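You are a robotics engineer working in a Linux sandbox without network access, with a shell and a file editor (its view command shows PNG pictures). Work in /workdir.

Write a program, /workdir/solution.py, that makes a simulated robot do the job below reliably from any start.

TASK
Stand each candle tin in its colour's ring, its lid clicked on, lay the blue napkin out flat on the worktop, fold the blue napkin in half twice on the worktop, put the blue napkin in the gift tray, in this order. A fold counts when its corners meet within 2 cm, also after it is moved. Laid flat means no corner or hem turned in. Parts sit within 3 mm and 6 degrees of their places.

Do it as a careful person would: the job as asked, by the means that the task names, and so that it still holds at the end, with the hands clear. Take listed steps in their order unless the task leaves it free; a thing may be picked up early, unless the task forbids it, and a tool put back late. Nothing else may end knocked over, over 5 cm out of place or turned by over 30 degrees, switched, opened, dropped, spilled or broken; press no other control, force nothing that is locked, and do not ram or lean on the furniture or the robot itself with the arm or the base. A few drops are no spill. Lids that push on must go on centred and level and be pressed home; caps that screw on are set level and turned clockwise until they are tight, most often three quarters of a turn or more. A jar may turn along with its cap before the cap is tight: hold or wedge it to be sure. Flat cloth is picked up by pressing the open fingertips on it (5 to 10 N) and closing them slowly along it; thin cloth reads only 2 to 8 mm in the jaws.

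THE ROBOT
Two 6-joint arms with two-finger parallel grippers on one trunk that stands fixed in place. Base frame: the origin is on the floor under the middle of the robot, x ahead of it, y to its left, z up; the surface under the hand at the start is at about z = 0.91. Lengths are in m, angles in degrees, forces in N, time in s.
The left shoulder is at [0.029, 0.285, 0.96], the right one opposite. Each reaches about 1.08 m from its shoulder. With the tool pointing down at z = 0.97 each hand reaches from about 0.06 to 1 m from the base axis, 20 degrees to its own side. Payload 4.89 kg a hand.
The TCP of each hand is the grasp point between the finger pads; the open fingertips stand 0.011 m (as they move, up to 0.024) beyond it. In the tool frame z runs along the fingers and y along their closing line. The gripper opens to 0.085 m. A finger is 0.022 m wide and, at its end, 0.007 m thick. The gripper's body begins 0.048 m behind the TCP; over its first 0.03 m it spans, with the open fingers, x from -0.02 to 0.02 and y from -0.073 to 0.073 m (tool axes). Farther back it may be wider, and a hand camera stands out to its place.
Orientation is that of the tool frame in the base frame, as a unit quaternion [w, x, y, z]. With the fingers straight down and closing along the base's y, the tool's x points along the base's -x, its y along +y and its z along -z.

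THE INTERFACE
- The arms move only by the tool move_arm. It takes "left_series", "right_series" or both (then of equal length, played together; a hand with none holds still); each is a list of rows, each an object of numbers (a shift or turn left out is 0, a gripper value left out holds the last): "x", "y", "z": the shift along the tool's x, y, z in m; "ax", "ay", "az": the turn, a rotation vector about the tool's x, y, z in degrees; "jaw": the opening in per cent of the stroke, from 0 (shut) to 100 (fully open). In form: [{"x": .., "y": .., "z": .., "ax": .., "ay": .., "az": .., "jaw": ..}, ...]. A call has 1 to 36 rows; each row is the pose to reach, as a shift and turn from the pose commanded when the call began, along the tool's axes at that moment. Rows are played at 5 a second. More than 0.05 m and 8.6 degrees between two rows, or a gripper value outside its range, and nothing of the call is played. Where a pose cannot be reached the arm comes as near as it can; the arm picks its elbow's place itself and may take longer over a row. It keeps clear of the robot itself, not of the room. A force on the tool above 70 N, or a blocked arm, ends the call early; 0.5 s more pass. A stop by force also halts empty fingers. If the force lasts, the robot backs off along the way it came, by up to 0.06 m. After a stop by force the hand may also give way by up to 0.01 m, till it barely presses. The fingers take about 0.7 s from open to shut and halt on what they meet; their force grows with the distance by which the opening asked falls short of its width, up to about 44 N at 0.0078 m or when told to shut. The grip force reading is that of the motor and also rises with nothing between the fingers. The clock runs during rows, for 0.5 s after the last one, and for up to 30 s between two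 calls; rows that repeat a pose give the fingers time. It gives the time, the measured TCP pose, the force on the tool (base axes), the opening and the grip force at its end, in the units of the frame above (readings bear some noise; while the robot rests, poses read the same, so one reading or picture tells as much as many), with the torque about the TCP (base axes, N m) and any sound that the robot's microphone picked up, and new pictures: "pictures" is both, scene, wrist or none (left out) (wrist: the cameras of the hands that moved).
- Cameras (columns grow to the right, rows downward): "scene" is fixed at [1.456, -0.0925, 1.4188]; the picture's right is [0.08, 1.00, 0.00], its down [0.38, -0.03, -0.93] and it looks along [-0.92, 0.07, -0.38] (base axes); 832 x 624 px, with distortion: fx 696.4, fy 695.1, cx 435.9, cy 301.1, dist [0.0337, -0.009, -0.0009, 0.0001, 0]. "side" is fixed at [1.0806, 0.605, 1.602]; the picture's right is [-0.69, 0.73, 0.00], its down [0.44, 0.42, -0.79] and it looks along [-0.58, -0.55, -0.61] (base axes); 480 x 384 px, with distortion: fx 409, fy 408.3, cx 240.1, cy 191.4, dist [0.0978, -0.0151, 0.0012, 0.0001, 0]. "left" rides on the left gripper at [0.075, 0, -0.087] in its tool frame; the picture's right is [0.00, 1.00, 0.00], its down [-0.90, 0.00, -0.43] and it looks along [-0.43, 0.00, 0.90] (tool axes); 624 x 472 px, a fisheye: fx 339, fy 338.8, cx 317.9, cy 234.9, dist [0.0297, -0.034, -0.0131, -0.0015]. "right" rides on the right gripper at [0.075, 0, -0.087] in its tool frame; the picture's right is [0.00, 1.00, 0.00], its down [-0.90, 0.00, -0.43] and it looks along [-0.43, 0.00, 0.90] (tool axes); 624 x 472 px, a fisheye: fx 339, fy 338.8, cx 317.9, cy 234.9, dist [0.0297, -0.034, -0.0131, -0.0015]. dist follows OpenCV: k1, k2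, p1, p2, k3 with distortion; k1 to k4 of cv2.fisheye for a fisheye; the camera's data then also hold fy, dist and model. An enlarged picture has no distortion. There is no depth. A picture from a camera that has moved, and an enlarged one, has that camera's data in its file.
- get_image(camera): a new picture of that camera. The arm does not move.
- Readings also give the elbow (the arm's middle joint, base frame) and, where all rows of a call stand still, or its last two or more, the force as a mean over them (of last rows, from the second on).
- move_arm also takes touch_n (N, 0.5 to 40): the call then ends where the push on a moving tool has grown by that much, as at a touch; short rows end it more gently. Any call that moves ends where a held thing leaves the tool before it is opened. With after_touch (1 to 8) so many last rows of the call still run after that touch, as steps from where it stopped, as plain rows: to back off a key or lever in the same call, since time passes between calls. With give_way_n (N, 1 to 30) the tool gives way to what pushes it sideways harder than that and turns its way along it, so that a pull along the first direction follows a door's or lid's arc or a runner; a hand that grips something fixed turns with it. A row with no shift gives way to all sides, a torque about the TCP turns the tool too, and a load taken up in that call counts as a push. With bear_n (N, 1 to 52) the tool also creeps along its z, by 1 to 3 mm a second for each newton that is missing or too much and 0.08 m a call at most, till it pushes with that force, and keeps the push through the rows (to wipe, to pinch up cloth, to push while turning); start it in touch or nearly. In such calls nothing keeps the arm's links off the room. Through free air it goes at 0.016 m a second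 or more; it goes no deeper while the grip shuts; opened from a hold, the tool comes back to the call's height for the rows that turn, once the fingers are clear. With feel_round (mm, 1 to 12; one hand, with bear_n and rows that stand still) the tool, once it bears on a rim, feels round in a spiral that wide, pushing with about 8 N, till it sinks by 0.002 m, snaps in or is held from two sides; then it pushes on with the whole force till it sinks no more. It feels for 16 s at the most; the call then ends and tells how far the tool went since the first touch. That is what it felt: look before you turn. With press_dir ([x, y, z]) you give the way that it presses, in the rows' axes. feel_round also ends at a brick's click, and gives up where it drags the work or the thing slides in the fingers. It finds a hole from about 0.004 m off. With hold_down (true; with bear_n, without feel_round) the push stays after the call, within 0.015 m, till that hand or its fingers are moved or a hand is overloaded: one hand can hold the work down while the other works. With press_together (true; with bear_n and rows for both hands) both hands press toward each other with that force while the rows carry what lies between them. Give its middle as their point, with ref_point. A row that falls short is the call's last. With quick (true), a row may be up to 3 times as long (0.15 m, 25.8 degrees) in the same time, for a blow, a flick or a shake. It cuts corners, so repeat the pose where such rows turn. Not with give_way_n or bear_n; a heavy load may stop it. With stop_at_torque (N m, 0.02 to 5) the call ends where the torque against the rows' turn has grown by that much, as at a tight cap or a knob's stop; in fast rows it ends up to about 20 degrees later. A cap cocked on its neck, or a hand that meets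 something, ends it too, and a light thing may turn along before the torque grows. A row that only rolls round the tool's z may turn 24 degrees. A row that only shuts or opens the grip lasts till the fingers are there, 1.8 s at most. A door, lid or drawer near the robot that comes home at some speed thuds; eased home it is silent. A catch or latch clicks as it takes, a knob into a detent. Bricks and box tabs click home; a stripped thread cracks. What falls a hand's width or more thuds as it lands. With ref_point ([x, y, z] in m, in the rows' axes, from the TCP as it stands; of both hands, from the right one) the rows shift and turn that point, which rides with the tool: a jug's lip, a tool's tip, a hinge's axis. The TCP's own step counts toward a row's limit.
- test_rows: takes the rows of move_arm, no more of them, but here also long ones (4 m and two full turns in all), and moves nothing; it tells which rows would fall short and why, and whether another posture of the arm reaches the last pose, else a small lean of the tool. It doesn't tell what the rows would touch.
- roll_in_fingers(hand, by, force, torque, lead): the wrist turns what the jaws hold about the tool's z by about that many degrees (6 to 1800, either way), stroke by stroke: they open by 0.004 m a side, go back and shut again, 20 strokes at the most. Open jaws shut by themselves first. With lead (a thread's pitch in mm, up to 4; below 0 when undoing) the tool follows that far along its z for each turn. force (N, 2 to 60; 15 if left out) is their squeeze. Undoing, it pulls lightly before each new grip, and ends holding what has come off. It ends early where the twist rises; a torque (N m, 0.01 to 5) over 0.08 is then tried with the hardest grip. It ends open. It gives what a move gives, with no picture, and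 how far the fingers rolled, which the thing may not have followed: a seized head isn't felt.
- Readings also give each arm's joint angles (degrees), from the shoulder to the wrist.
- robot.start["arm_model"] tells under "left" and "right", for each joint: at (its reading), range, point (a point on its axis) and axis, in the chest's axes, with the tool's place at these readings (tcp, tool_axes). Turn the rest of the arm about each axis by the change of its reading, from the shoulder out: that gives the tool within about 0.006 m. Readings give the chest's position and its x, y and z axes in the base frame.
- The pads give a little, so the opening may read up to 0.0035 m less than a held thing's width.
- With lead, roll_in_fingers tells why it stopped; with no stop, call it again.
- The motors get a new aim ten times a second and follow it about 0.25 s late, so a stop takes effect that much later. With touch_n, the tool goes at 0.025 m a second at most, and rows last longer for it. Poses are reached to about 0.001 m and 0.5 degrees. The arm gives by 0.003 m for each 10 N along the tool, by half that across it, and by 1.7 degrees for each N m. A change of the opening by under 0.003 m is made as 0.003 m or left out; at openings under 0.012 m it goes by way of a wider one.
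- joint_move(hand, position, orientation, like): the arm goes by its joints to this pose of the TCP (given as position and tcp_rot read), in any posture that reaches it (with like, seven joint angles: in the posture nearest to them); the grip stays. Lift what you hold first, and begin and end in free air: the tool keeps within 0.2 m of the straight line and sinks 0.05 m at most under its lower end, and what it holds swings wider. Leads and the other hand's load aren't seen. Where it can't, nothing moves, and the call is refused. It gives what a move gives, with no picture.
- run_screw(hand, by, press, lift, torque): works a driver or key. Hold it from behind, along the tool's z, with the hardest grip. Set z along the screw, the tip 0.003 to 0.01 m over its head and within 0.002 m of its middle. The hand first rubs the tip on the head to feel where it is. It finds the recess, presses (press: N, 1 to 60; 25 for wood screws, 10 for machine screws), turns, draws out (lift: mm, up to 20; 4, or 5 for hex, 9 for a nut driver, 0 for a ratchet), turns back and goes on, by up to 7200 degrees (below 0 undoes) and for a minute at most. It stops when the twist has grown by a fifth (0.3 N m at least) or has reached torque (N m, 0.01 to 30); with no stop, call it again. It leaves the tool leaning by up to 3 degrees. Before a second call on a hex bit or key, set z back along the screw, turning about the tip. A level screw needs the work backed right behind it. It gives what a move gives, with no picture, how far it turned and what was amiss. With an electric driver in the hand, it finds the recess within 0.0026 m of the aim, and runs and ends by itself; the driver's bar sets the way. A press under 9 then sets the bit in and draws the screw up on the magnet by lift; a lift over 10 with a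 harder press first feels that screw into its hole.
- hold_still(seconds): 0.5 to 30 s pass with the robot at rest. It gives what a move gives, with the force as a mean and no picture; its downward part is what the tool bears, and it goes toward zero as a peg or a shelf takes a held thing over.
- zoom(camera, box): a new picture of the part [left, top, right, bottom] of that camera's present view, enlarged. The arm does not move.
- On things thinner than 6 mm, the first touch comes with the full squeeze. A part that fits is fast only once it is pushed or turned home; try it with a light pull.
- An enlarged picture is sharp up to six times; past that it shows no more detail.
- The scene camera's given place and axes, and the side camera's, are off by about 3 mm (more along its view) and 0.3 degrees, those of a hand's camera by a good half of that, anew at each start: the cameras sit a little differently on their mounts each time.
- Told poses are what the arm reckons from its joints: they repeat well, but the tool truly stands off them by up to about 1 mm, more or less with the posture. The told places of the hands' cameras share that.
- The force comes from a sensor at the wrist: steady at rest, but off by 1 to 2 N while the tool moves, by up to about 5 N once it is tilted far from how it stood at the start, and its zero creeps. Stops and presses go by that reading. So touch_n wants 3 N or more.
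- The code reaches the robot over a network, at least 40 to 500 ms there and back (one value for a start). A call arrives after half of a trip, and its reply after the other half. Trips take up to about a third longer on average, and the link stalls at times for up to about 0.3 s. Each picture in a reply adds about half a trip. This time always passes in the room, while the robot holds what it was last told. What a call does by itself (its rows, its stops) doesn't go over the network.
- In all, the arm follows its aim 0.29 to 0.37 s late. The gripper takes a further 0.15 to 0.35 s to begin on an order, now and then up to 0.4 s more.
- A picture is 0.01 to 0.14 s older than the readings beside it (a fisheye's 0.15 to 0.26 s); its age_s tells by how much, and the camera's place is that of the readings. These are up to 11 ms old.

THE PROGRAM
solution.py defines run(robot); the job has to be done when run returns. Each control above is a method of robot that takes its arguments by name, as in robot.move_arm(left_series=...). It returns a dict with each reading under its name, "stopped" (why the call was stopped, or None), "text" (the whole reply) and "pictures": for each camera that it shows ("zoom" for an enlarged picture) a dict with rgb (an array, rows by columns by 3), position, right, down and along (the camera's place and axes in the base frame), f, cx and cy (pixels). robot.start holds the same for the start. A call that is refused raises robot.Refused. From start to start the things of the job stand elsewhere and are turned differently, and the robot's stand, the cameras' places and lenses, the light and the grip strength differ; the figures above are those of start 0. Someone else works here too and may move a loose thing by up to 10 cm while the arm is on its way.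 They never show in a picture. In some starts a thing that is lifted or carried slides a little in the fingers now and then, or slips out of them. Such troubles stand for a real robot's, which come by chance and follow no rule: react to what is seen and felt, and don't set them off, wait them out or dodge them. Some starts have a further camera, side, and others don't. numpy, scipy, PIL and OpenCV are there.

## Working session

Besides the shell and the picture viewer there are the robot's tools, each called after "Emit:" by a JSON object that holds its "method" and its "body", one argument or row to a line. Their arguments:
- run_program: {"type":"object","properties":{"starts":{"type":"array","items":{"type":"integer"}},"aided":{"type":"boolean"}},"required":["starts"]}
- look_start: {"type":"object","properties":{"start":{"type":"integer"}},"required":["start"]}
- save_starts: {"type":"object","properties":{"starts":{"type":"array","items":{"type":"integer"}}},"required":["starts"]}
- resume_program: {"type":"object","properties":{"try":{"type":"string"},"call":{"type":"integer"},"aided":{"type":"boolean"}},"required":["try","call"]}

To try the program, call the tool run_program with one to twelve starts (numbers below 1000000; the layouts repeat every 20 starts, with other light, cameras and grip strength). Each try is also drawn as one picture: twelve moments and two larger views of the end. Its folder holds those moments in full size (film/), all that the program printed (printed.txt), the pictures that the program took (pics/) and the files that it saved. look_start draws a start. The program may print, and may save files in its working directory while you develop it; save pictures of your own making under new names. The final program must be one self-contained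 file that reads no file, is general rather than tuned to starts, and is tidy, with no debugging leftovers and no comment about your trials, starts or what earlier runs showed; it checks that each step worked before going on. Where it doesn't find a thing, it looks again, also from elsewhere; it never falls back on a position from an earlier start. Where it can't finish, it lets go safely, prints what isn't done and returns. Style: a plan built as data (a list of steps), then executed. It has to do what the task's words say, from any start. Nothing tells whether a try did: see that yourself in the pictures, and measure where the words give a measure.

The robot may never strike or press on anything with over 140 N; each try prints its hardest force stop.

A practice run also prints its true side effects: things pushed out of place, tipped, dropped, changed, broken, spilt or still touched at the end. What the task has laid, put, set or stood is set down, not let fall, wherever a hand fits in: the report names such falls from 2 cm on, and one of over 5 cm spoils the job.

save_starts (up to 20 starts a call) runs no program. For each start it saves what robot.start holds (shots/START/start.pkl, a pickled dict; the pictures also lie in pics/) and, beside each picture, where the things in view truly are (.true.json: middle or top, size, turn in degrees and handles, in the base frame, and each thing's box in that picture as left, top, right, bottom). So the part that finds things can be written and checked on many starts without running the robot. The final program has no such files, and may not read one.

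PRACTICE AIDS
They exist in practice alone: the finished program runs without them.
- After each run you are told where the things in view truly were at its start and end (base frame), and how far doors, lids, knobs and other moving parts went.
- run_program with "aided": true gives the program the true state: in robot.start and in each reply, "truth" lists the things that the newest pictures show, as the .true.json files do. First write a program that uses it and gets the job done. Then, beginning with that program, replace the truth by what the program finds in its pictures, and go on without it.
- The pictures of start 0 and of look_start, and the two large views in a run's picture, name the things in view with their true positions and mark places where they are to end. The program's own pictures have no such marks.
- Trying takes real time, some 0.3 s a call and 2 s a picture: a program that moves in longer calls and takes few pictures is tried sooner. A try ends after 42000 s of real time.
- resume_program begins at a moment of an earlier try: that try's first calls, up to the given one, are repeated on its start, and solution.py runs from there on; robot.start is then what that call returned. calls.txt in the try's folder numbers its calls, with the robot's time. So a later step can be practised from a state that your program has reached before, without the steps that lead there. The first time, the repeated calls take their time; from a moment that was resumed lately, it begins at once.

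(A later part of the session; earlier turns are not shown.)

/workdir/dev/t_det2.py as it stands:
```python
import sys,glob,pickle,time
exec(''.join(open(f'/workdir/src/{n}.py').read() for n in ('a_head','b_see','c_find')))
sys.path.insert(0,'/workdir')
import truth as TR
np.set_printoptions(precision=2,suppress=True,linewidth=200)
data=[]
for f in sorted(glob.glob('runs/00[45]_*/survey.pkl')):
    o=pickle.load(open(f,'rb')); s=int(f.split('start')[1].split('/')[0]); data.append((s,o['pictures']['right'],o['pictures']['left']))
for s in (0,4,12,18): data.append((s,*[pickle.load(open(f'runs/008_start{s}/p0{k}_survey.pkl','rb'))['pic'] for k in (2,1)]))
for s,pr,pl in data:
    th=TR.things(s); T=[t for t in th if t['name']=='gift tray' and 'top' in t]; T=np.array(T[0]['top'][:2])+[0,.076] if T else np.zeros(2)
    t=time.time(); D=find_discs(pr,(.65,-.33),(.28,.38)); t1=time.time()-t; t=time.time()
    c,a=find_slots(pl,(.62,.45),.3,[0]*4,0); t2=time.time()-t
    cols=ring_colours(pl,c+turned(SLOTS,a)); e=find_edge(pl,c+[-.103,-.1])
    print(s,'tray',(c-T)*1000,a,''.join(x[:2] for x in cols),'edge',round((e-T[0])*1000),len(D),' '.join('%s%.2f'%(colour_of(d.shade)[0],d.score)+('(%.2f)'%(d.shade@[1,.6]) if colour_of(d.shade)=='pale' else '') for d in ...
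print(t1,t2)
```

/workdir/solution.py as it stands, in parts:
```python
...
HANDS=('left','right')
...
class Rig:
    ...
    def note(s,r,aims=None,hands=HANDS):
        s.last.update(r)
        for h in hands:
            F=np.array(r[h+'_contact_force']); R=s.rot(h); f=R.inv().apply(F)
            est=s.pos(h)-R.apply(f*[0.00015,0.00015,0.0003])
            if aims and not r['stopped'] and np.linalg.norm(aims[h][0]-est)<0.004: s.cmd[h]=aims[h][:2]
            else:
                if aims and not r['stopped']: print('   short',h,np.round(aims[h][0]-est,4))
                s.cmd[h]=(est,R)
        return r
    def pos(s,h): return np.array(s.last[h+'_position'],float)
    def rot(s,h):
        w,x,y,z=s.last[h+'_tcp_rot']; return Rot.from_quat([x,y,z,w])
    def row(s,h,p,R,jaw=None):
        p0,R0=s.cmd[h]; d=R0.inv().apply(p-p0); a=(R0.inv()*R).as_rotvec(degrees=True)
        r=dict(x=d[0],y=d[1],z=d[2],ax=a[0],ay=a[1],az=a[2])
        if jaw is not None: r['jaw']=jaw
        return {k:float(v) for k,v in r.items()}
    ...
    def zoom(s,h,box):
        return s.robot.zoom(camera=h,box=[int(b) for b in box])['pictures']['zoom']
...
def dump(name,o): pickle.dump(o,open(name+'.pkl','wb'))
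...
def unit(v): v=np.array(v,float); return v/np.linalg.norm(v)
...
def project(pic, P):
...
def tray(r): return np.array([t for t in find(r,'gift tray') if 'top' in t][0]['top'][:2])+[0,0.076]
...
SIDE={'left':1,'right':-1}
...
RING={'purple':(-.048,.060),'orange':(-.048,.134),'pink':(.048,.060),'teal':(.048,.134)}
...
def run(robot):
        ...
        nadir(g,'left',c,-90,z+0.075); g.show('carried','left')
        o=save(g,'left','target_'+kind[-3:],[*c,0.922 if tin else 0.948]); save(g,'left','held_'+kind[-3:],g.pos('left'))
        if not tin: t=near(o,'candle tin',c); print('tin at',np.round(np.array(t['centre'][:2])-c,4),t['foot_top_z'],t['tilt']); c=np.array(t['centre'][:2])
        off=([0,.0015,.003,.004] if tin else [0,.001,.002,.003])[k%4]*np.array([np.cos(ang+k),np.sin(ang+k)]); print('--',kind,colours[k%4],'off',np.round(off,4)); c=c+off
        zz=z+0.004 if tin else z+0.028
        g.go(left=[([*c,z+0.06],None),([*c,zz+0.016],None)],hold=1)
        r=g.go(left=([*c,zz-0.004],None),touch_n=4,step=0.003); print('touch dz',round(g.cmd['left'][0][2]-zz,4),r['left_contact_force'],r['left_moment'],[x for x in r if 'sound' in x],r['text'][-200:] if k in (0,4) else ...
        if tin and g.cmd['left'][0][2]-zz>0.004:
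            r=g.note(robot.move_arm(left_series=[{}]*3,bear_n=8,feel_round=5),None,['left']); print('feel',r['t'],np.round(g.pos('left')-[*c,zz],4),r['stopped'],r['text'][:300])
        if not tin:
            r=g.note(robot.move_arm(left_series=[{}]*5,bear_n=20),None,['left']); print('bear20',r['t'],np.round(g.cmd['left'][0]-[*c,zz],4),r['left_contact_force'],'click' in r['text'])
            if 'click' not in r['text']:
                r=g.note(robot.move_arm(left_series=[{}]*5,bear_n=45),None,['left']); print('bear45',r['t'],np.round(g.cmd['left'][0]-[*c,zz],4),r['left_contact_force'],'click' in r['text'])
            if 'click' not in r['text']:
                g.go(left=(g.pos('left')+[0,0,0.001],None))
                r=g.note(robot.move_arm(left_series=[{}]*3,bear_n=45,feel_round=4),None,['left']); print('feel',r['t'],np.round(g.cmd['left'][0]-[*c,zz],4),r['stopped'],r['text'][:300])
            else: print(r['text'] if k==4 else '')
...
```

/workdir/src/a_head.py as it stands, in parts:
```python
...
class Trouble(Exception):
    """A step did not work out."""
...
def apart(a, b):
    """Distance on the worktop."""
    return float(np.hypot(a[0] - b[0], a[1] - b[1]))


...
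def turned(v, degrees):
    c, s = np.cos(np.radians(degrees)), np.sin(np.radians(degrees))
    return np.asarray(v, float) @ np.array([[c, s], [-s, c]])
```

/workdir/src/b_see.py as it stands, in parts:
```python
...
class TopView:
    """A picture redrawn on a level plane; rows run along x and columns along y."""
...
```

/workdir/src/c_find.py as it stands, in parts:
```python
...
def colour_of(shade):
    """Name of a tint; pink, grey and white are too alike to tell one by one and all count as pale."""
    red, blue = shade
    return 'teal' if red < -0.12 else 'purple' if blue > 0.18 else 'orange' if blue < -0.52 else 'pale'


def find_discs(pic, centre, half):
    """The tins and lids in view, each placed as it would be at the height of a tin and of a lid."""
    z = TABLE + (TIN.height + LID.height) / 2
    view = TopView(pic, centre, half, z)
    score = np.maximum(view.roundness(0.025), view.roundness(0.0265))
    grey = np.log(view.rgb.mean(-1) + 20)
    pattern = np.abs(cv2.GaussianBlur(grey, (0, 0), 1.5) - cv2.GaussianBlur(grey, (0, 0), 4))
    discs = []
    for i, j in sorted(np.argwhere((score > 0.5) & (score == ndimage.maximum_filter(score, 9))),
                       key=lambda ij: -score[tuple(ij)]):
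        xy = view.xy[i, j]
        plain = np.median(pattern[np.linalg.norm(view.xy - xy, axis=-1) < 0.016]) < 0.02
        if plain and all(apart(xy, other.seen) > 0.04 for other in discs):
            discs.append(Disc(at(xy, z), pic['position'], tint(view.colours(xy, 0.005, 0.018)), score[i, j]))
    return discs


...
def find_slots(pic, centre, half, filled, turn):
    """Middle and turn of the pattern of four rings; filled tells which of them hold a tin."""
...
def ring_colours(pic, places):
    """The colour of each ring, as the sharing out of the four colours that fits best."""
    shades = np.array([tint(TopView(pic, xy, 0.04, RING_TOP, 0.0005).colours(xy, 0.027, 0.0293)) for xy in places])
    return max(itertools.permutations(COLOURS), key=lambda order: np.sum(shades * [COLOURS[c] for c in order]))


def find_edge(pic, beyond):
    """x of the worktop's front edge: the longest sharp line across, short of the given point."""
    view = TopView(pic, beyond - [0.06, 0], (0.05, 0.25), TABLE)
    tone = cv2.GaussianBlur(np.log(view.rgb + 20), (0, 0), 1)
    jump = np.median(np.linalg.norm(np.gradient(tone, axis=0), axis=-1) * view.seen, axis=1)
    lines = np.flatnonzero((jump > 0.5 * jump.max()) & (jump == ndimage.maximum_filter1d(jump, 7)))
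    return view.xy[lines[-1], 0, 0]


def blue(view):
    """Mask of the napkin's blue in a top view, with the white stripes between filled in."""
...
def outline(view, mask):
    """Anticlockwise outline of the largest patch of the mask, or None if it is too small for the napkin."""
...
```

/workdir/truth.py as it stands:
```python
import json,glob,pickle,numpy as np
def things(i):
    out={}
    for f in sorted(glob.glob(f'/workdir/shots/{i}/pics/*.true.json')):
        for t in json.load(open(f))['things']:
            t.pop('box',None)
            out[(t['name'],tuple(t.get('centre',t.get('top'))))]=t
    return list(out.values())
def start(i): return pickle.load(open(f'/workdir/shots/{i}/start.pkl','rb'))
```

```bash
cd /workdir && python3 - <<'EOF'
s=open('/workdir/src/c_find.py').read()
s=s.replace("view = TopView(pic, beyond - [0.06, 0], (0.05, 0.25), TABLE)","view = TopView(pic, beyond - [0.05, 0], (0.07, 0.12), TABLE)")
open('/workdir/src/c_find.py','w').write(s)
s=open('/workdir/dev/t_det2.py').read()
s=s.replace("c+[-.103,-.1]","c+[-.103,-.42]").replace("D=find_discs(pr,(.65,-.33),(.28,.38))","D=[]")
open('/workdir/dev/t_det2.py','w').write(s)
EOF
python3 dev/t_det2.py | awk '{printf "%s ", $(NF-1)}'
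cat > src/d_arms.py <<'EOF'

# ---------------------------------------------------------------- arms and cameras

DOWN = Rotation.from_quat([0, 1, 0, 0])
STROKE = 0.085
STRAIGHT = 0.81  # the most that upper arm and forearm may span


def pose(xyz, yaw=0.0, lean=(0.0, 0.0)):
    """A tool pose: the TCP, the turn about the upright, and the lean about base x and y, in degrees."""
    return np.array([*xyz, yaw, *lean], float)


def attitude(p):
    return Rotation.from_rotvec([p[4], p[5], 0], degrees=True) * Rotation.from_euler('z', p[3], degrees=True) * DOWN


def shifted(p, x=0.0, y=0.0, z=0.0):
    return p + [x, y, z, 0, 0, 0]


def raised(p, z):
    return shifted(p, z=z - p[2])


def fingertips(width):
    """How far the fingertips stand beyond the TCP at this opening."""
    return 0.011 + 0.057 * (np.sqrt(1 - (width / 0.114 - 0.087) ** 2) - 0.755)


def span(hand, p):
    """Distance from the shoulder joint to the wrist joint at this pose."""
    along = attitude(p).apply([0, 0, 1.0])
    wrist = p[:3] - 0.242 * along - [0.06, 0.42 * SIDE[hand], 0.96]
    swing = np.arctan2(wrist[1], wrist[0]) + SIDE[hand] * np.arcsin(0.134 / np.hypot(wrist[0], wrist[1]))
    ahead, across = np.array([[np.cos(swing), np.sin(swing), 0], [-np.sin(swing), np.cos(swing), 0]])
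    wrist = wrist - 0.1 * unit(np.cross(along, across))
    return np.hypot(wrist @ ahead, wrist[2])


def reaches(hand, *poses, spare=0.0):
    return all(span(hand, p) < STRAIGHT - spare for p in poses)


class Arms:
    """Moves the arms through poses in the base frame and keeps track of the poses last commanded."""

    def __init__(self, robot):
        self.robot = robot
        self.state = dict(robot.start)
        self.aim = {hand: pose((0, 0, 0)) for hand in HANDS}
        self.aim = {hand: self.measured(hand) for hand in HANDS}

    def measured(self, hand):
        w, x, y, z = self.state[hand + '_tcp_rot']
        turn = Rotation.from_quat([x, y, z, w]) * DOWN.inv()
        qz, qw = turn.as_quat()[2:]
        yaw, near = np.degrees(2 * np.arctan2(qz, qw)), self.aim[hand][3]
        lean = (turn * Rotation.from_euler('z', -yaw, degrees=True)).as_rotvec(degrees=True)
        return pose(self.state[hand + '_position'], (yaw - near + 180) % 360 - 180 + near, lean[:2])

    def width(self, hand):
        return self.state[hand + '_width']

    def force(self, hand):
        return np.array(self.state[hand + '_contact_force'], float)

    def _play(self, paths, options):
        """One call of move_arm; paths gives each hand's (pose, opening) for every row."""
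        series = {}
        for hand, path in paths.items():
            back = attitude(self.aim[hand]).inv()
            series[hand + '_series'] = rows = []
            for p, width in path:
                values = [*back.apply(p[:3] - self.aim[hand][:3]), *(back * attitude(p)).as_rotvec(degrees=True)]
                rows.append(dict(zip(('x', 'y', 'z', 'ax', 'ay', 'az'), map(float, values))))
                if width is not None:
                    rows[-1]['jaw'] = float(np.clip(100 * width / STROKE, 0, 100))
        reply = self.robot.move_arm(**series, **options)
        self.state.update(reply)
        for hand, path in paths.items():
            now, meant = self.measured(hand), path[-1][0]
            if 'feel_round' not in options:
                turn = attitude(now)
                now[:3] -= turn.apply(turn.inv().apply(self.force(hand)) * [0.00015, 0.00015, 0.0003])
            arrived = not reply['stopped'] and 'bear_n' not in options and np.linalg.norm((now - meant)[:3]) < 0.003
            self.aim[hand] = (now + meant) / 2 if arrived else now
        return reply

    def play(self, paths, **options):
        """Plays the rows in as few calls as may be, and gives the last reply."""
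        count, first = max(map(len, paths.values())), 0
        paths = {hand: path + path[-1:] * (count - len(path)) for hand, path in paths.items()}
        while True:
            last = min(first + 36, count)
            while any(np.abs(p - self.aim[hand])[3:].sum() > 170 for hand in paths for p, _ in paths[hand][first:last]):
                last -= 1
            reply = self._play({hand: path[first:last] for hand, path in paths.items()}, options)
            if reply['stopped'] or last == count:
                return reply
            first = last

    def move(self, goals, step=0.045, width=None, rest=0, **options):
        """Takes each hand of goals through its pose or list of poses, in step with the other."""
        goals = {hand: np.atleast_2d(way) for hand, way in goals.items()}
        now = {hand: self.aim[hand] for hand in goals}
        paths = {hand: [] for hand in goals}
        for leg in range(max(map(len, goals.values()))):
            moves = {hand: way[min(leg, len(way) - 1)] - now[hand] for hand, way in goals.items()}
            rows = int(max(max(np.linalg.norm(m[:3]) / step, (abs(m[3]) + np.hypot(*m[4:])) / 8)
                           for m in moves.values())) + 1
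            for hand, m in moves.items():
                paths[hand] += [(now[hand] + m * (row + 1) / rows, width) for row in range(rows)]
                now[hand] = now[hand] + m
        return self.play({hand: path + path[-1:] * rest for hand, path in paths.items()}, **options)

    def go(self, goals, **options):
        """A move that nothing should stop."""
        reply = self.move(goals, **options)
        if reply['stopped']:
            raise Trouble(reply['stopped'].split(';')[0])
        return reply

    def grip(self, hands, width, rows=3):
        return self.play({hand: [(self.aim[hand], width)] * rows for hand in hands})

    def bear(self, hand, force, rows=4, **options):
        return self.play({hand: [(self.aim[hand], None)] * rows}, bear_n=force, **options)


class Eyes:
    """The hand cameras. Their pictures are given with the camera's place as calibrated."""

    def __init__(self, robot, arms):
        self.robot, self.arms = robot, arms
        self.error = {hand: np.zeros(3) for hand in HANDS}
        self.mount, self.sight, self.lens = {}, {}, {}
        for hand in HANDS:
            pic, p = self._as_arrays(robot.start['pictures'][hand]), arms.measured(hand)
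            back = attitude(p).inv()
            self.mount[hand] = back.apply(pic['position'] - p[:3])
            self.sight[hand] = back.apply(unit(pic['along'] - 0.28 * pic['down']))  # middle of the view above the fingers
            self.lens[hand] = dict(pic, **{axis: back.apply(pic[axis]) for axis in ('right', 'down', 'along')})

    @staticmethod
    def _as_arrays(pic):
        return dict(pic, **{key: np.array(pic[key], float) for key in ('position', 'right', 'down', 'along')})

    def _corrected(self, hand, pic):
        pic = self._as_arrays(pic)
        pic['position'] += attitude(self.arms.measured(hand)).apply(self.error[hand])
        return pic

    def picture(self, hand):
        return self._corrected(hand, self.robot.get_image(camera=hand)['pictures'][hand])

    def close_up(self, hand, point, half=0.045):
        """An enlarged picture of what lies within half of the point."""
        p, lens = self.arms.measured(hand), self.lens[hand]
        local = attitude(p).inv().apply(point - p[:3])
        size = np.array(lens['rgb'].shape[1::-1])
        r = min(half * lens['f'] / np.linalg.norm(local - self.mount[hand]), size[1] / 2 - 1)
        middle = np.clip(project(dict(lens, position=self.mount[hand]), local), r, size - r)
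        box = [int(v) for v in (*(middle - r), *(middle + r))]
        return self._corrected(hand, self.robot.zoom(camera=hand, box=box)['pictures']['zoom'])

    def over(self, hand, xy, z, yaw):
        """The pose at TCP height z that has the camera straight over xy."""
        return pose(at(xy - attitude(pose((0, 0, 0), yaw)).apply(self.mount[hand])[:2], z), yaw)

    def viewpoint(self, hand, xy, height):
        """A pose within reach from which the camera, this high over the worktop, has xy in the middle of its view."""
        outward = unit(np.asarray(xy) - [0.06, 0.42 * SIDE[hand]])
        for lean in range(0, 50, 5):
            p = pose((0, 0, 0), 0, (outward[1] * lean, -outward[0] * lean))
            ray = attitude(p).apply(self.sight[hand])
            p[:3] = at(xy, TABLE) + ray * height / ray[2] - attitude(p).apply(self.mount[hand])
            if reaches(hand, p, spare=0.01):
                break
        return p

EOF
cat > src/e_bench.py <<'EOF'

# ---------------------------------------------------------------- the bench

SAFE = 1.03  # TCP height at which empty fingers pass over everything in the work area


class Bench:
    """The robot, and what is known about the things on the worktop."""

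    def __init__(self, robot):
        self.arms = Arms(robot)
        self.eyes = Eyes(robot, self.arms)
        self.tray, self.tray_turn = None, 0.0
        self.middle = None  # of the free part of the worktop, across
        self.edge = None  # x of the worktop's front edge
        self.ring_colours = ()
        self.filled = [False] * len(SLOTS)
        self.discs = []
        self.napkin = np.zeros((0, 2))

    def slots(self):
        return self.tray + turned(SLOTS, self.tray_turn)

    def travel(self, hand, goal, **options):
        """Takes an empty hand to the goal over the top of things, the other hand out of its way."""
        other = HANDS[hand == 'left']
        ways = {hand: goal}
        if SIDE[other] * (self.arms.aim[other][1] - goal[1]) < 0.4:
            y = SIDE[other] * max(SIDE[other] * goal[1] + 0.42, 0.35)
            ways[other] = pose((0.5, np.clip(y, -0.7, 0.7), 1.15))
        rising = {h: raised(self.arms.aim[h], SAFE) for h in ways if self.arms.aim[h][2] < SAFE - 0.025}
        if rising:
            self.arms.go(rising)
        self.arms.go(ways, rest=1, **options)

    def look_down(self, hand, xy, height):
        self.travel(hand, self.eyes.viewpoint(hand, xy, height), width=STROKE)
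        return self.eyes.picture(hand)

    def survey_tray(self):
        """Finds the tray's rings, looking from further places if need be."""
        first = np.array([0.6, 0.45]) if self.tray is None else self.tray
        for offset in ((0, 0), (0, -0.2), (0.12, 0.15), (-0.12, 0)):
            pic = self.look_down('left', first + offset, 0.42)
            found = find_slots(pic, first + offset, 0.26, self.filled, self.tray_turn)
            if found:
                self.tray, self.tray_turn = found
                return pic
        raise Trouble('the gift tray is not to be seen')

    def survey_discs(self, wanted):
        """Finds the loose tins and lids, from one place after another till wanted(discs) picks one."""
        x, y = self.edge + 0.17, self.middle
        places = (('right', (x, y - 0.3)), ('left', (x, y + 0.2)), ('right', (x + 0.08, y - 0.1)),
                  ('right', (x, y - 0.5)), ('left', self.tray))
        self.discs = []
        for hand, xy in places:
            pic = self.look_down(hand, xy, 0.43)
            for disc in find_discs(pic, xy, (0.25, 0.36)):
                spot = disc.top(TIN)
                in_place = any(full and apart(spot, slot) < 0.02 for full, slot in zip(self.filled, self.slots()))
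                on_bench = self.edge < spot[0] < self.edge + 0.42 and y - 0.7 < spot[1] < self.tray[1] + 0.1
                empty_ring = any(apart(disc.top(LID), slot) < 0.008 for slot in self.slots())
                known = any(apart(spot, other.top(TIN)) < 0.035 for other in self.discs)
                if on_bench and not (in_place or empty_ring or known):
                    self.discs.append(disc)
            view = TopView(pic, (x, y), 0.3, TABLE + 0.015, 0.002)
            cloth = outline(view, blue(view))
            if cloth is not None and abs(cloth[:, 1].mean() - xy[1]) < 0.4:
                self.napkin = cloth[::3]
            disc = wanted(self.discs)
            if disc:
                return disc
        raise Trouble('it is not to be seen')

    def room(self, points):
        """Free distance on the worktop round each point, up to the nearest tin, lid, napkin or tray."""
        points = np.atleast_2d(points)[:, :2]
        local = np.abs(turned(points - self.tray, -self.tray_turn) - [0, -0.097])
        gaps = [np.linalg.norm(np.maximum(local - [TRAY_HALF, 0.176], 0), axis=1)]
        gaps += [np.linalg.norm(points - disc.seen[:2], axis=1) - LID.radius for disc in self.discs]
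        if len(self.napkin):
            hull = cv2.convexHull(self.napkin.astype(np.float32))
            gaps.append([-cv2.pointPolygonTest(hull, tuple(map(float, p)), True) for p in points])
        return np.min(gaps, axis=0)

    def measure(self, hand, guess, shape, **options):
        """Top of the round thing near the guess, or None if there is none."""
        top, _, clarity = fit_circle(self.eyes.close_up(hand, guess), guess, shape, **options)
        return top if clarity > 0.4 else None

    def calibrate(self, hand, top, shape, yaws):
        """Finds the error in the camera's stated place from two opposite views of one round thing."""
        seen, turns = [], []
        for yaw in yaws:
            self.travel(hand, self.eyes.over(hand, top[:2], SAFE, yaw))
            seen.append(self.measure(hand, top, shape, reach=0.014, depth=0.012))
            turns.append(attitude(self.arms.measured(hand)).as_matrix()[:2, :2])
            if seen[-1] is None:
                raise Trouble('the thing to calibrate on has gone')
        error = np.append(np.linalg.solve(turns[0] - turns[1], (seen[1] - seen[0])[:2]), np.mean(seen, 0)[2] - top[2])
        if np.linalg.norm(error) > 0.012:
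            raise Trouble('the two views disagree')
        self.eyes.error[hand] += error


def get_bearings(bench):
    """Finds the tray, the colours of its rings and the worktop's edge, and calibrates the left camera."""
    bench.survey_tray()
    bench.calibrate('left', at(bench.slots()[0], RING_TOP), RING, (-90, 90))
    pic = bench.look_down('left', bench.tray, 0.24)
    found = find_slots(pic, bench.tray, 0.09, bench.filled, bench.tray_turn)
    if not found:
        raise Trouble('the gift tray has moved')
    bench.tray, bench.tray_turn = found
    tops = [fit_circle(pic, at(xy, RING_TOP), RING, depth=0.002)[0] for xy in bench.slots()]
    bench.ring_colours = ring_colours(pic, [top[:2] for top in tops])
    bench.middle = bench.tray[1] - 0.47
    beyond = np.array([bench.tray[0] - TRAY_HALF, bench.middle + 0.05])
    bench.edge = find_edge(bench.look_down('left', beyond + [0.06, 0], 0.4), beyond)


def calibrate_right(bench):
    def turns(disc):
        return [bench.eyes.over('right', disc.top(TIN)[:2], SAFE, yaw) for yaw in (-90, 90)]

    def tin_within_reach(discs):
        return min((d for d in discs if colour_of(d.shade) != 'pale'), default=None,
                   key=lambda d: max(span('right', p) for p in turns(d)))

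    bench.calibrate('right', bench.survey_discs(tin_within_reach).top(TIN), TIN, (-90, 90))

EOF
cat > src/f_tins.py <<'EOF'

# ---------------------------------------------------------------- tins and lids

GRIP_DEPTH = {TIN: 0.018, LID: 0.010}  # how far the fingertips reach down the side


def grip_height(shape, top_z):
    return top_z - GRIP_DEPTH[shape] + fingertips(2 * shape.radius)


def grip_yaw(bench, hand, xy):
    """The turn of the hand that leaves the fingers most room beside a thing at xy."""
    usual = 90 if hand == 'left' else 0
    yaws = usual + np.arange(-130, 41, 10) if hand == 'left' else np.arange(-90, 91, 10)
    corners = np.array([[x, y] for x in (-0.011, 0.011) for y in (-0.046, 0.046)])
    return max(yaws, key=lambda yaw: min(bench.room(xy[:2] + turned(corners, yaw)).min(), 0.012) - abs(yaw - usual) / 1e5)


def holds(arms, hand, shape):
    return abs(arms.width(hand) - 2 * shape.radius + 0.001) < 0.0028


def pick(bench, hand, guess, shape):
    """Grips the round thing whose top is near the guess, and gives the height of the TCP over its underside."""
    arms, opening = bench.arms, 2 * shape.radius + 0.016
    yaw = grip_yaw(bench, hand, guess)
    bench.travel(hand, pose(at(guess, SAFE), yaw), width=opening)
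    top = bench.measure(hand, guess, shape, reach=0.012, depth=0.014)
    if top is None or top[2] < TABLE + shape.height - 0.005:
        raise Trouble('it is not where it was seen')
    goal = pose(at(top, grip_height(shape, top[2])), yaw)
    arms.go({hand: [raised(goal, SAFE - 0.015), raised(goal, max(top[2], TABLE + TIN.height) + 0.024)]})
    arms.move({hand: goal}, step=0.01, touch_n=5)
    if arms.measured(hand)[2] > goal[2] + 0.004:
        raise Trouble('the fingers met something on the way down')
    arms.grip([hand], 2 * shape.radius - 0.01, rows=4)
    if not holds(arms, hand, shape):
        raise Trouble('the fingers did not close on it')
    return arms.measured(hand)[2] - top[2] + shape.height


def carry(bench, hand, shape, hang, goal):
    """Takes the held thing, whose underside hangs so far under the TCP, to the goal, as low as is safe."""
    arms = bench.arms
    start = arms.aim[hand]
    line = np.linspace(start[:2], goal[:2], 30)
    over_napkin = any(np.linalg.norm(line - p, axis=1).min() < 0.06 for p in bench.napkin)
    z = max(TABLE + (0.075 if over_napkin else 0.055) + hang, goal[2])
    arms.go({hand: [raised(start, z), raised(goal, z), goal]}, rest=1)
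    if not holds(arms, hand, shape):
        raise Trouble('it slipped out of the fingers')


def let_go(arms, hand, shape):
    arms.grip([hand], 2 * shape.radius + 0.012)
    arms.go({hand: raised(arms.aim[hand], SAFE)})


def set_down(bench, hand, shape, hang, xy):
    goal = pose(at(xy, TABLE + hang), grip_yaw(bench, hand, xy))
    carry(bench, hand, shape, hang, shifted(goal, z=0.014))
    bench.arms.move({hand: shifted(goal, z=-0.008)}, step=0.005, touch_n=3)
    let_go(bench.arms, hand, shape)


def meeting_place(bench):
    """A free spot on the worktop that both hands reach, as far toward the tray as may be."""
    spots = np.array([(x, y) for x in np.arange(bench.edge + 0.06, bench.edge + 0.36, 0.015)
                      for y in np.arange(bench.middle - 0.3, bench.middle + 0.25, 0.015)
                      if (y > bench.middle - 0.17 or x < bench.edge + 0.2)
                      and all(reaches(hand, pose((x, y, SAFE)), spare=0.02) for hand in HANDS)])
    return spots[np.argmax(np.minimum(bench.room(spots), 0.065) + 0.02 * spots[:, 1] - 0.01 * spots[:, 0])]


def fetch(bench, shape, wanted):
    """Gets the loose thing that wanted(discs) picks into the left hand, by way of the right hand if need be."""
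    disc = wanted(bench.discs) or bench.survey_discs(wanted)
    bench.discs = [other for other in bench.discs if other is not disc]
    top = disc.top(shape)
    if not reaches('left', pose(at(top, SAFE)), spare=0.015):
        hang = pick(bench, 'right', top, shape)
        top = at(meeting_place(bench), TABLE + shape.height)
        bench.travel_aside('right', top)
        set_down(bench, 'right', shape, hang, top)
    return pick(bench, 'left', top, shape)


def seat(bench, shape, hang, slot, host, host_top, seated_top):
    """Lowers the thing in the left hand into or onto its host in the tray, till its top is at seated_top."""
    arms, yaw = bench.arms, 90 + bench.tray_turn
    view = bench.eyes.over('left', bench.slots()[slot], LID_TOP + 0.014 + hang, yaw)
    carry(bench, 'left', shape, hang, view)
    for _ in range(3):
        target = bench.measure('left', at(bench.slots()[slot], host_top), host, reach=0.012, depth=0.004)
        if target is None:
            break
        bench.tray = bench.tray + (target[:2] - bench.slots()[slot])
        now = arms.measured('left')
        hinge = attitude(now).apply([0, 1, 0])
        guess = now[:3] + [0, 0, shape.height - hang]
        top, tilt, clarity = fit_circle(bench.eyes.close_up('left', guess), guess, shape, depth=0.012, hinge=hinge)
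        if clarity < 0.38:
            break
        goal = pose((0, 0, 0), yaw, -tilt * hinge[:2])
        goal[:3] = at(target, seated_top) - (attitude(goal) * attitude(now).inv()).apply(top - now[:3])
        above = shifted(goal, z=host_top + shape.height - seated_top + 0.004)
        arms.go({'left': [raised(above, view[2]), above]}, step=0.03, rest=1)
        miss = above - arms.measured('left')
        end = shifted(arms.aim['left'] + miss, z=goal[2] - above[2] - 0.004)
        arms.move({'left': [arms.aim['left'] + miss, end]}, step=0.003, touch_n=4)
        LOG('touch', np.round(miss[:3], 4), round(tilt, 1), np.round(arms.measured('left') - goal, 4))
        if arms.measured('left')[2] > goal[2] + 0.005:
            arms.bear('left', 8, feel_round=3)
            LOG('felt', np.round(arms.measured('left') - goal, 4))
        if arms.measured('left')[2] < goal[2] + 0.005:
            return
        arms.go({'left': [raised(arms.aim['left'], view[2]), view]}, rest=1)
    set_down(bench, 'left', shape, hang, meeting_place(bench))
    bench.survey_tray()
    raise Trouble('it did not go into its place')


def look_at_slot(bench, slot, shape, z):
    xy = bench.slots()[slot]
    bench.travel('left', bench.eyes.over('left', xy, SAFE, 90 + bench.tray_turn))
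    return bench.measure('left', at(xy, z), shape, depth=0.014)


def stand_tin(bench, colour):
    def wanted(discs):
        if colour != 'pink':
            return next((d for d in discs if colour_of(d.shade) == colour), None)
        pinkness = {d.shade @ [1, 0.6]: d for d in discs if colour_of(d.shade) == 'pale'}
        return pinkness[max(pinkness)] if pinkness and (len(pinkness) > 4 or max(pinkness) > 0.08) else None

    slot = bench.ring_colours.index(colour)
    hang = fetch(bench, TIN, wanted)
    seat(bench, TIN, hang, slot, RING, RING_TOP, TIN_TOP)
    let_go(bench.arms, 'left', TIN)
    top = look_at_slot(bench, slot, TIN, TIN_TOP)
    LOG('stands', None if top is None else np.round(top - at(bench.slots()[slot], TIN_TOP), 4))
    if top is None or abs(top[2] - TIN_TOP) > 0.004 or apart(top, bench.slots()[slot]) > 0.005:
        raise Trouble('the tin does not stand in its ring')
    bench.filled[slot] = True


def close_tin(bench, colour):
    arms, slot = bench.arms, bench.ring_colours.index(colour)
    hang = fetch(bench, LID, lambda discs: max(discs, key=lambda d: d.seen[1], default=None))
    seat(bench, LID, hang, slot, TIN, TIN_TOP, LID_TOP)
    reply = arms.bear('left', 15)
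    LOG('lid15', np.round(arms.measured('left'), 4))
    let_go(arms, 'left', LID)
    top = look_at_slot(bench, slot, LID, LID_TOP)
    LOG('lid on', None if top is None else np.round(top - at(bench.slots()[slot], LID_TOP), 4))
    if top is None:
        raise Trouble('the lid is not on the tin')
    press = pose(at(top, top[2] + fingertips(0) + 0.003), 90 + bench.tray_turn)
    arms.go({'left': [raised(press, SAFE - 0.02), press]}, width=0.0, rest=1)
    for force in (10, 25, 40, 52):
        reply = arms.bear('left', force)
        LOG('press', force, np.round(arms.measured('left')[2] - fingertips(0), 4), arms.force('left'))
    arms.go({'left': raised(arms.aim['left'], SAFE)}, width=0.06)
    top = look_at_slot(bench, slot, LID, LID_TOP)
    LOG('lid end', None if top is None else np.round(top - at(bench.slots()[slot], LID_TOP), 4))

EOF
sed -i '/bench.travel_aside/d' src/f_tins.py
cat > src/z_run.py <<'EOF'

# ---------------------------------------------------------------- the plan

Step = namedtuple('Step', 'outcome action arguments tries')
PLAN = [
    Step('the gift tray found', get_bearings, (), 3),
    Step('the right camera calibrated', calibrate_right, (), 3),
    *(Step(f'the {colour} tin stood in its ring', stand_tin, (colour,), 5) for colour in COLOURS),
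    *(Step(f'the lid clicked onto the {colour} tin', close_tin, (colour,), 5) for colour in COLOURS),
]


def recover(bench):
    """Lets go of whatever is held, lifts the hands clear and forgets where the loose things were."""
    arms = bench.arms
    for hand in HANDS:
        if arms.aim[hand][2] < SAFE - 0.025:
            arms.grip([hand], min(arms.width(hand) + 0.014, STROKE))
            arms.move({hand: raised(arms.aim[hand], SAFE)})
    bench.discs = []


def run(robot):
    bench = Bench(robot)
    for step in PLAN:
        for _ in range(step.tries):
            try:
                step.action(bench, *step.arguments)
                print('done:', step.outcome)
                break
            except Trouble as trouble:
                print(f'trouble with "{step.outcome}": {trouble}')
                recover(bench)
        else:
            print('NOT DONE:', step.outcome)
            return
EOF
cat > dev/hook.py <<'EOF'

# ---- dev harness
import time as _time, pickle as _pickle
_T0=_time.time(); _B=[None]; _N=[0]
def LOG(*a):
    open('log.txt','a').write(' '.join(str(x) for x in ('%.0f'%_B[0].arms.state['t'],)+a)+'\n')
_print=print
def print(*a):
    LOG(*a); 
    if a[0]!='done:': _print('%.0f'%_B[0].arms.state['t'],*a)
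_init=Bench.__init__
def _i(s,r): _B[0]=s; _init(s,r)
Bench.__init__=_i
_play=Arms._play
def _p(s,paths,options):
    r=_play(s,paths,options)
    extra=[l for l in r['text'].split('\n') if not l.startswith(('left','right','t:','chest')) and 'as much as was asked' not in l and l.strip()]
    if extra: LOG('  TEXT',list(paths),{k:v for k,v in options.items()},' | '.join(extra)[:260])
    for h,p in paths.items():
        d=s.measured(h)-p[-1][0]
        if not r['stopped'] and 'bear_n' not in options and np.linalg.norm(d[:3])>0.004: LOG('  SHORT',h,np.round(p[-1][0],3),np.round(d,3),s.force(h))
    return r
Arms._play=_p
_corr=Eyes._corrected
def _c(s,hand,pic):
    pic=_corr(s,hand,pic); _N[0]+=1
    _pickle.dump({k:v for k,v in pic.items() if k!='rgb'}|dict(hand=hand,t=s.arms.state['t'],png=cv2.imencode('.png',pic['rgb'])[1]),open('q%03d.pkl'%_N[0],'wb')); return pic
Eyes._corrected=_c
_fit=fit_circle
def fit_circle(pic,guess,shape,**k):
    r=_fit(pic,guess,shape,**k); LOG('  fit q%d'%_N[0],{TIN:'tin',LID:'lid',RING:'ring'}[shape],np.round(r[0],4),np.round((r[0]-guess)*1000,1),round(r[1],1),round(r[2],2)); return r
_fd=find_discs
def find_discs(*a):
    D=_fd(*a); LOG('  discs q%d'%_N[0],' '.join('%s(%.2f,%.2f)%.2f[%.2f,%.2f]'%(colour_of(d.shade),*d.seen[:2],d.score,*d.shade) for d in D)); return D
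_run=run
def run(robot):
    _run(robot); b=_B[0]; LOG('cal',b.eyes.error,'edge',b.edge,'tray',b.tray,b.tray_turn,'real',round(_time.time()-_T0))
EOF
cat src/[a-f]_*.py src/z_run.py dev/hook.py > solution.py && python3 -c "
exec(open('solution.py').read())
import sys; sys.path.insert(0,'.'); import truth
class R: start=truth.start(0)
b=Bench(R); _print(b.arms.aim,b.eyes.mount,b.eyes.sight)
for h,xy,z in (('left',(.6,.45),.42),('right',(.73,-.25),.43),('left',(.73,.25),.43),('right',(.55,-.4),.43),('right',(.81,0),.43)): _print(b.eyes.viewpoint(h,xy,z).round(3))
"; rm -f log.txt
```

```text
-144 -145 -143 -143 -146 -144 -145 -144 -144 -143 -146 -143 -145 -144 -146 -144 4.76837158203125e-07 {'left': array([0.5325, 0.1744, 1.1544, 0.    , 0.    , 0.    ]), 'right': array([ 0.4407    , -0.1753    ,  1.241     ,  0.        ,  0.        ,
       -0.11459152])} {'left': array([ 0.075 , -0.0002, -0.0874]), 'right': array([ 0.07612585,  0.0006    , -0.08715243])} {'left': array([-1.71275475e-01,  5.93155150e-04,  9.85223000e-01]), 'right': array([-0.17141876,  0.00103618,  0.98519771])}
[ 0.602  0.45   1.243  0.     0.    -0.   ]
[ 0.731 -0.251  1.253  0.     0.    -0.   ]
[ 0.73   0.25   1.253  0.    -0.    -0.   ]
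[ 0.551 -0.401  1.253  0.     0.    -0.   ]
[  0.72   -0.049   1.273   0.      7.329 -13.088]
```

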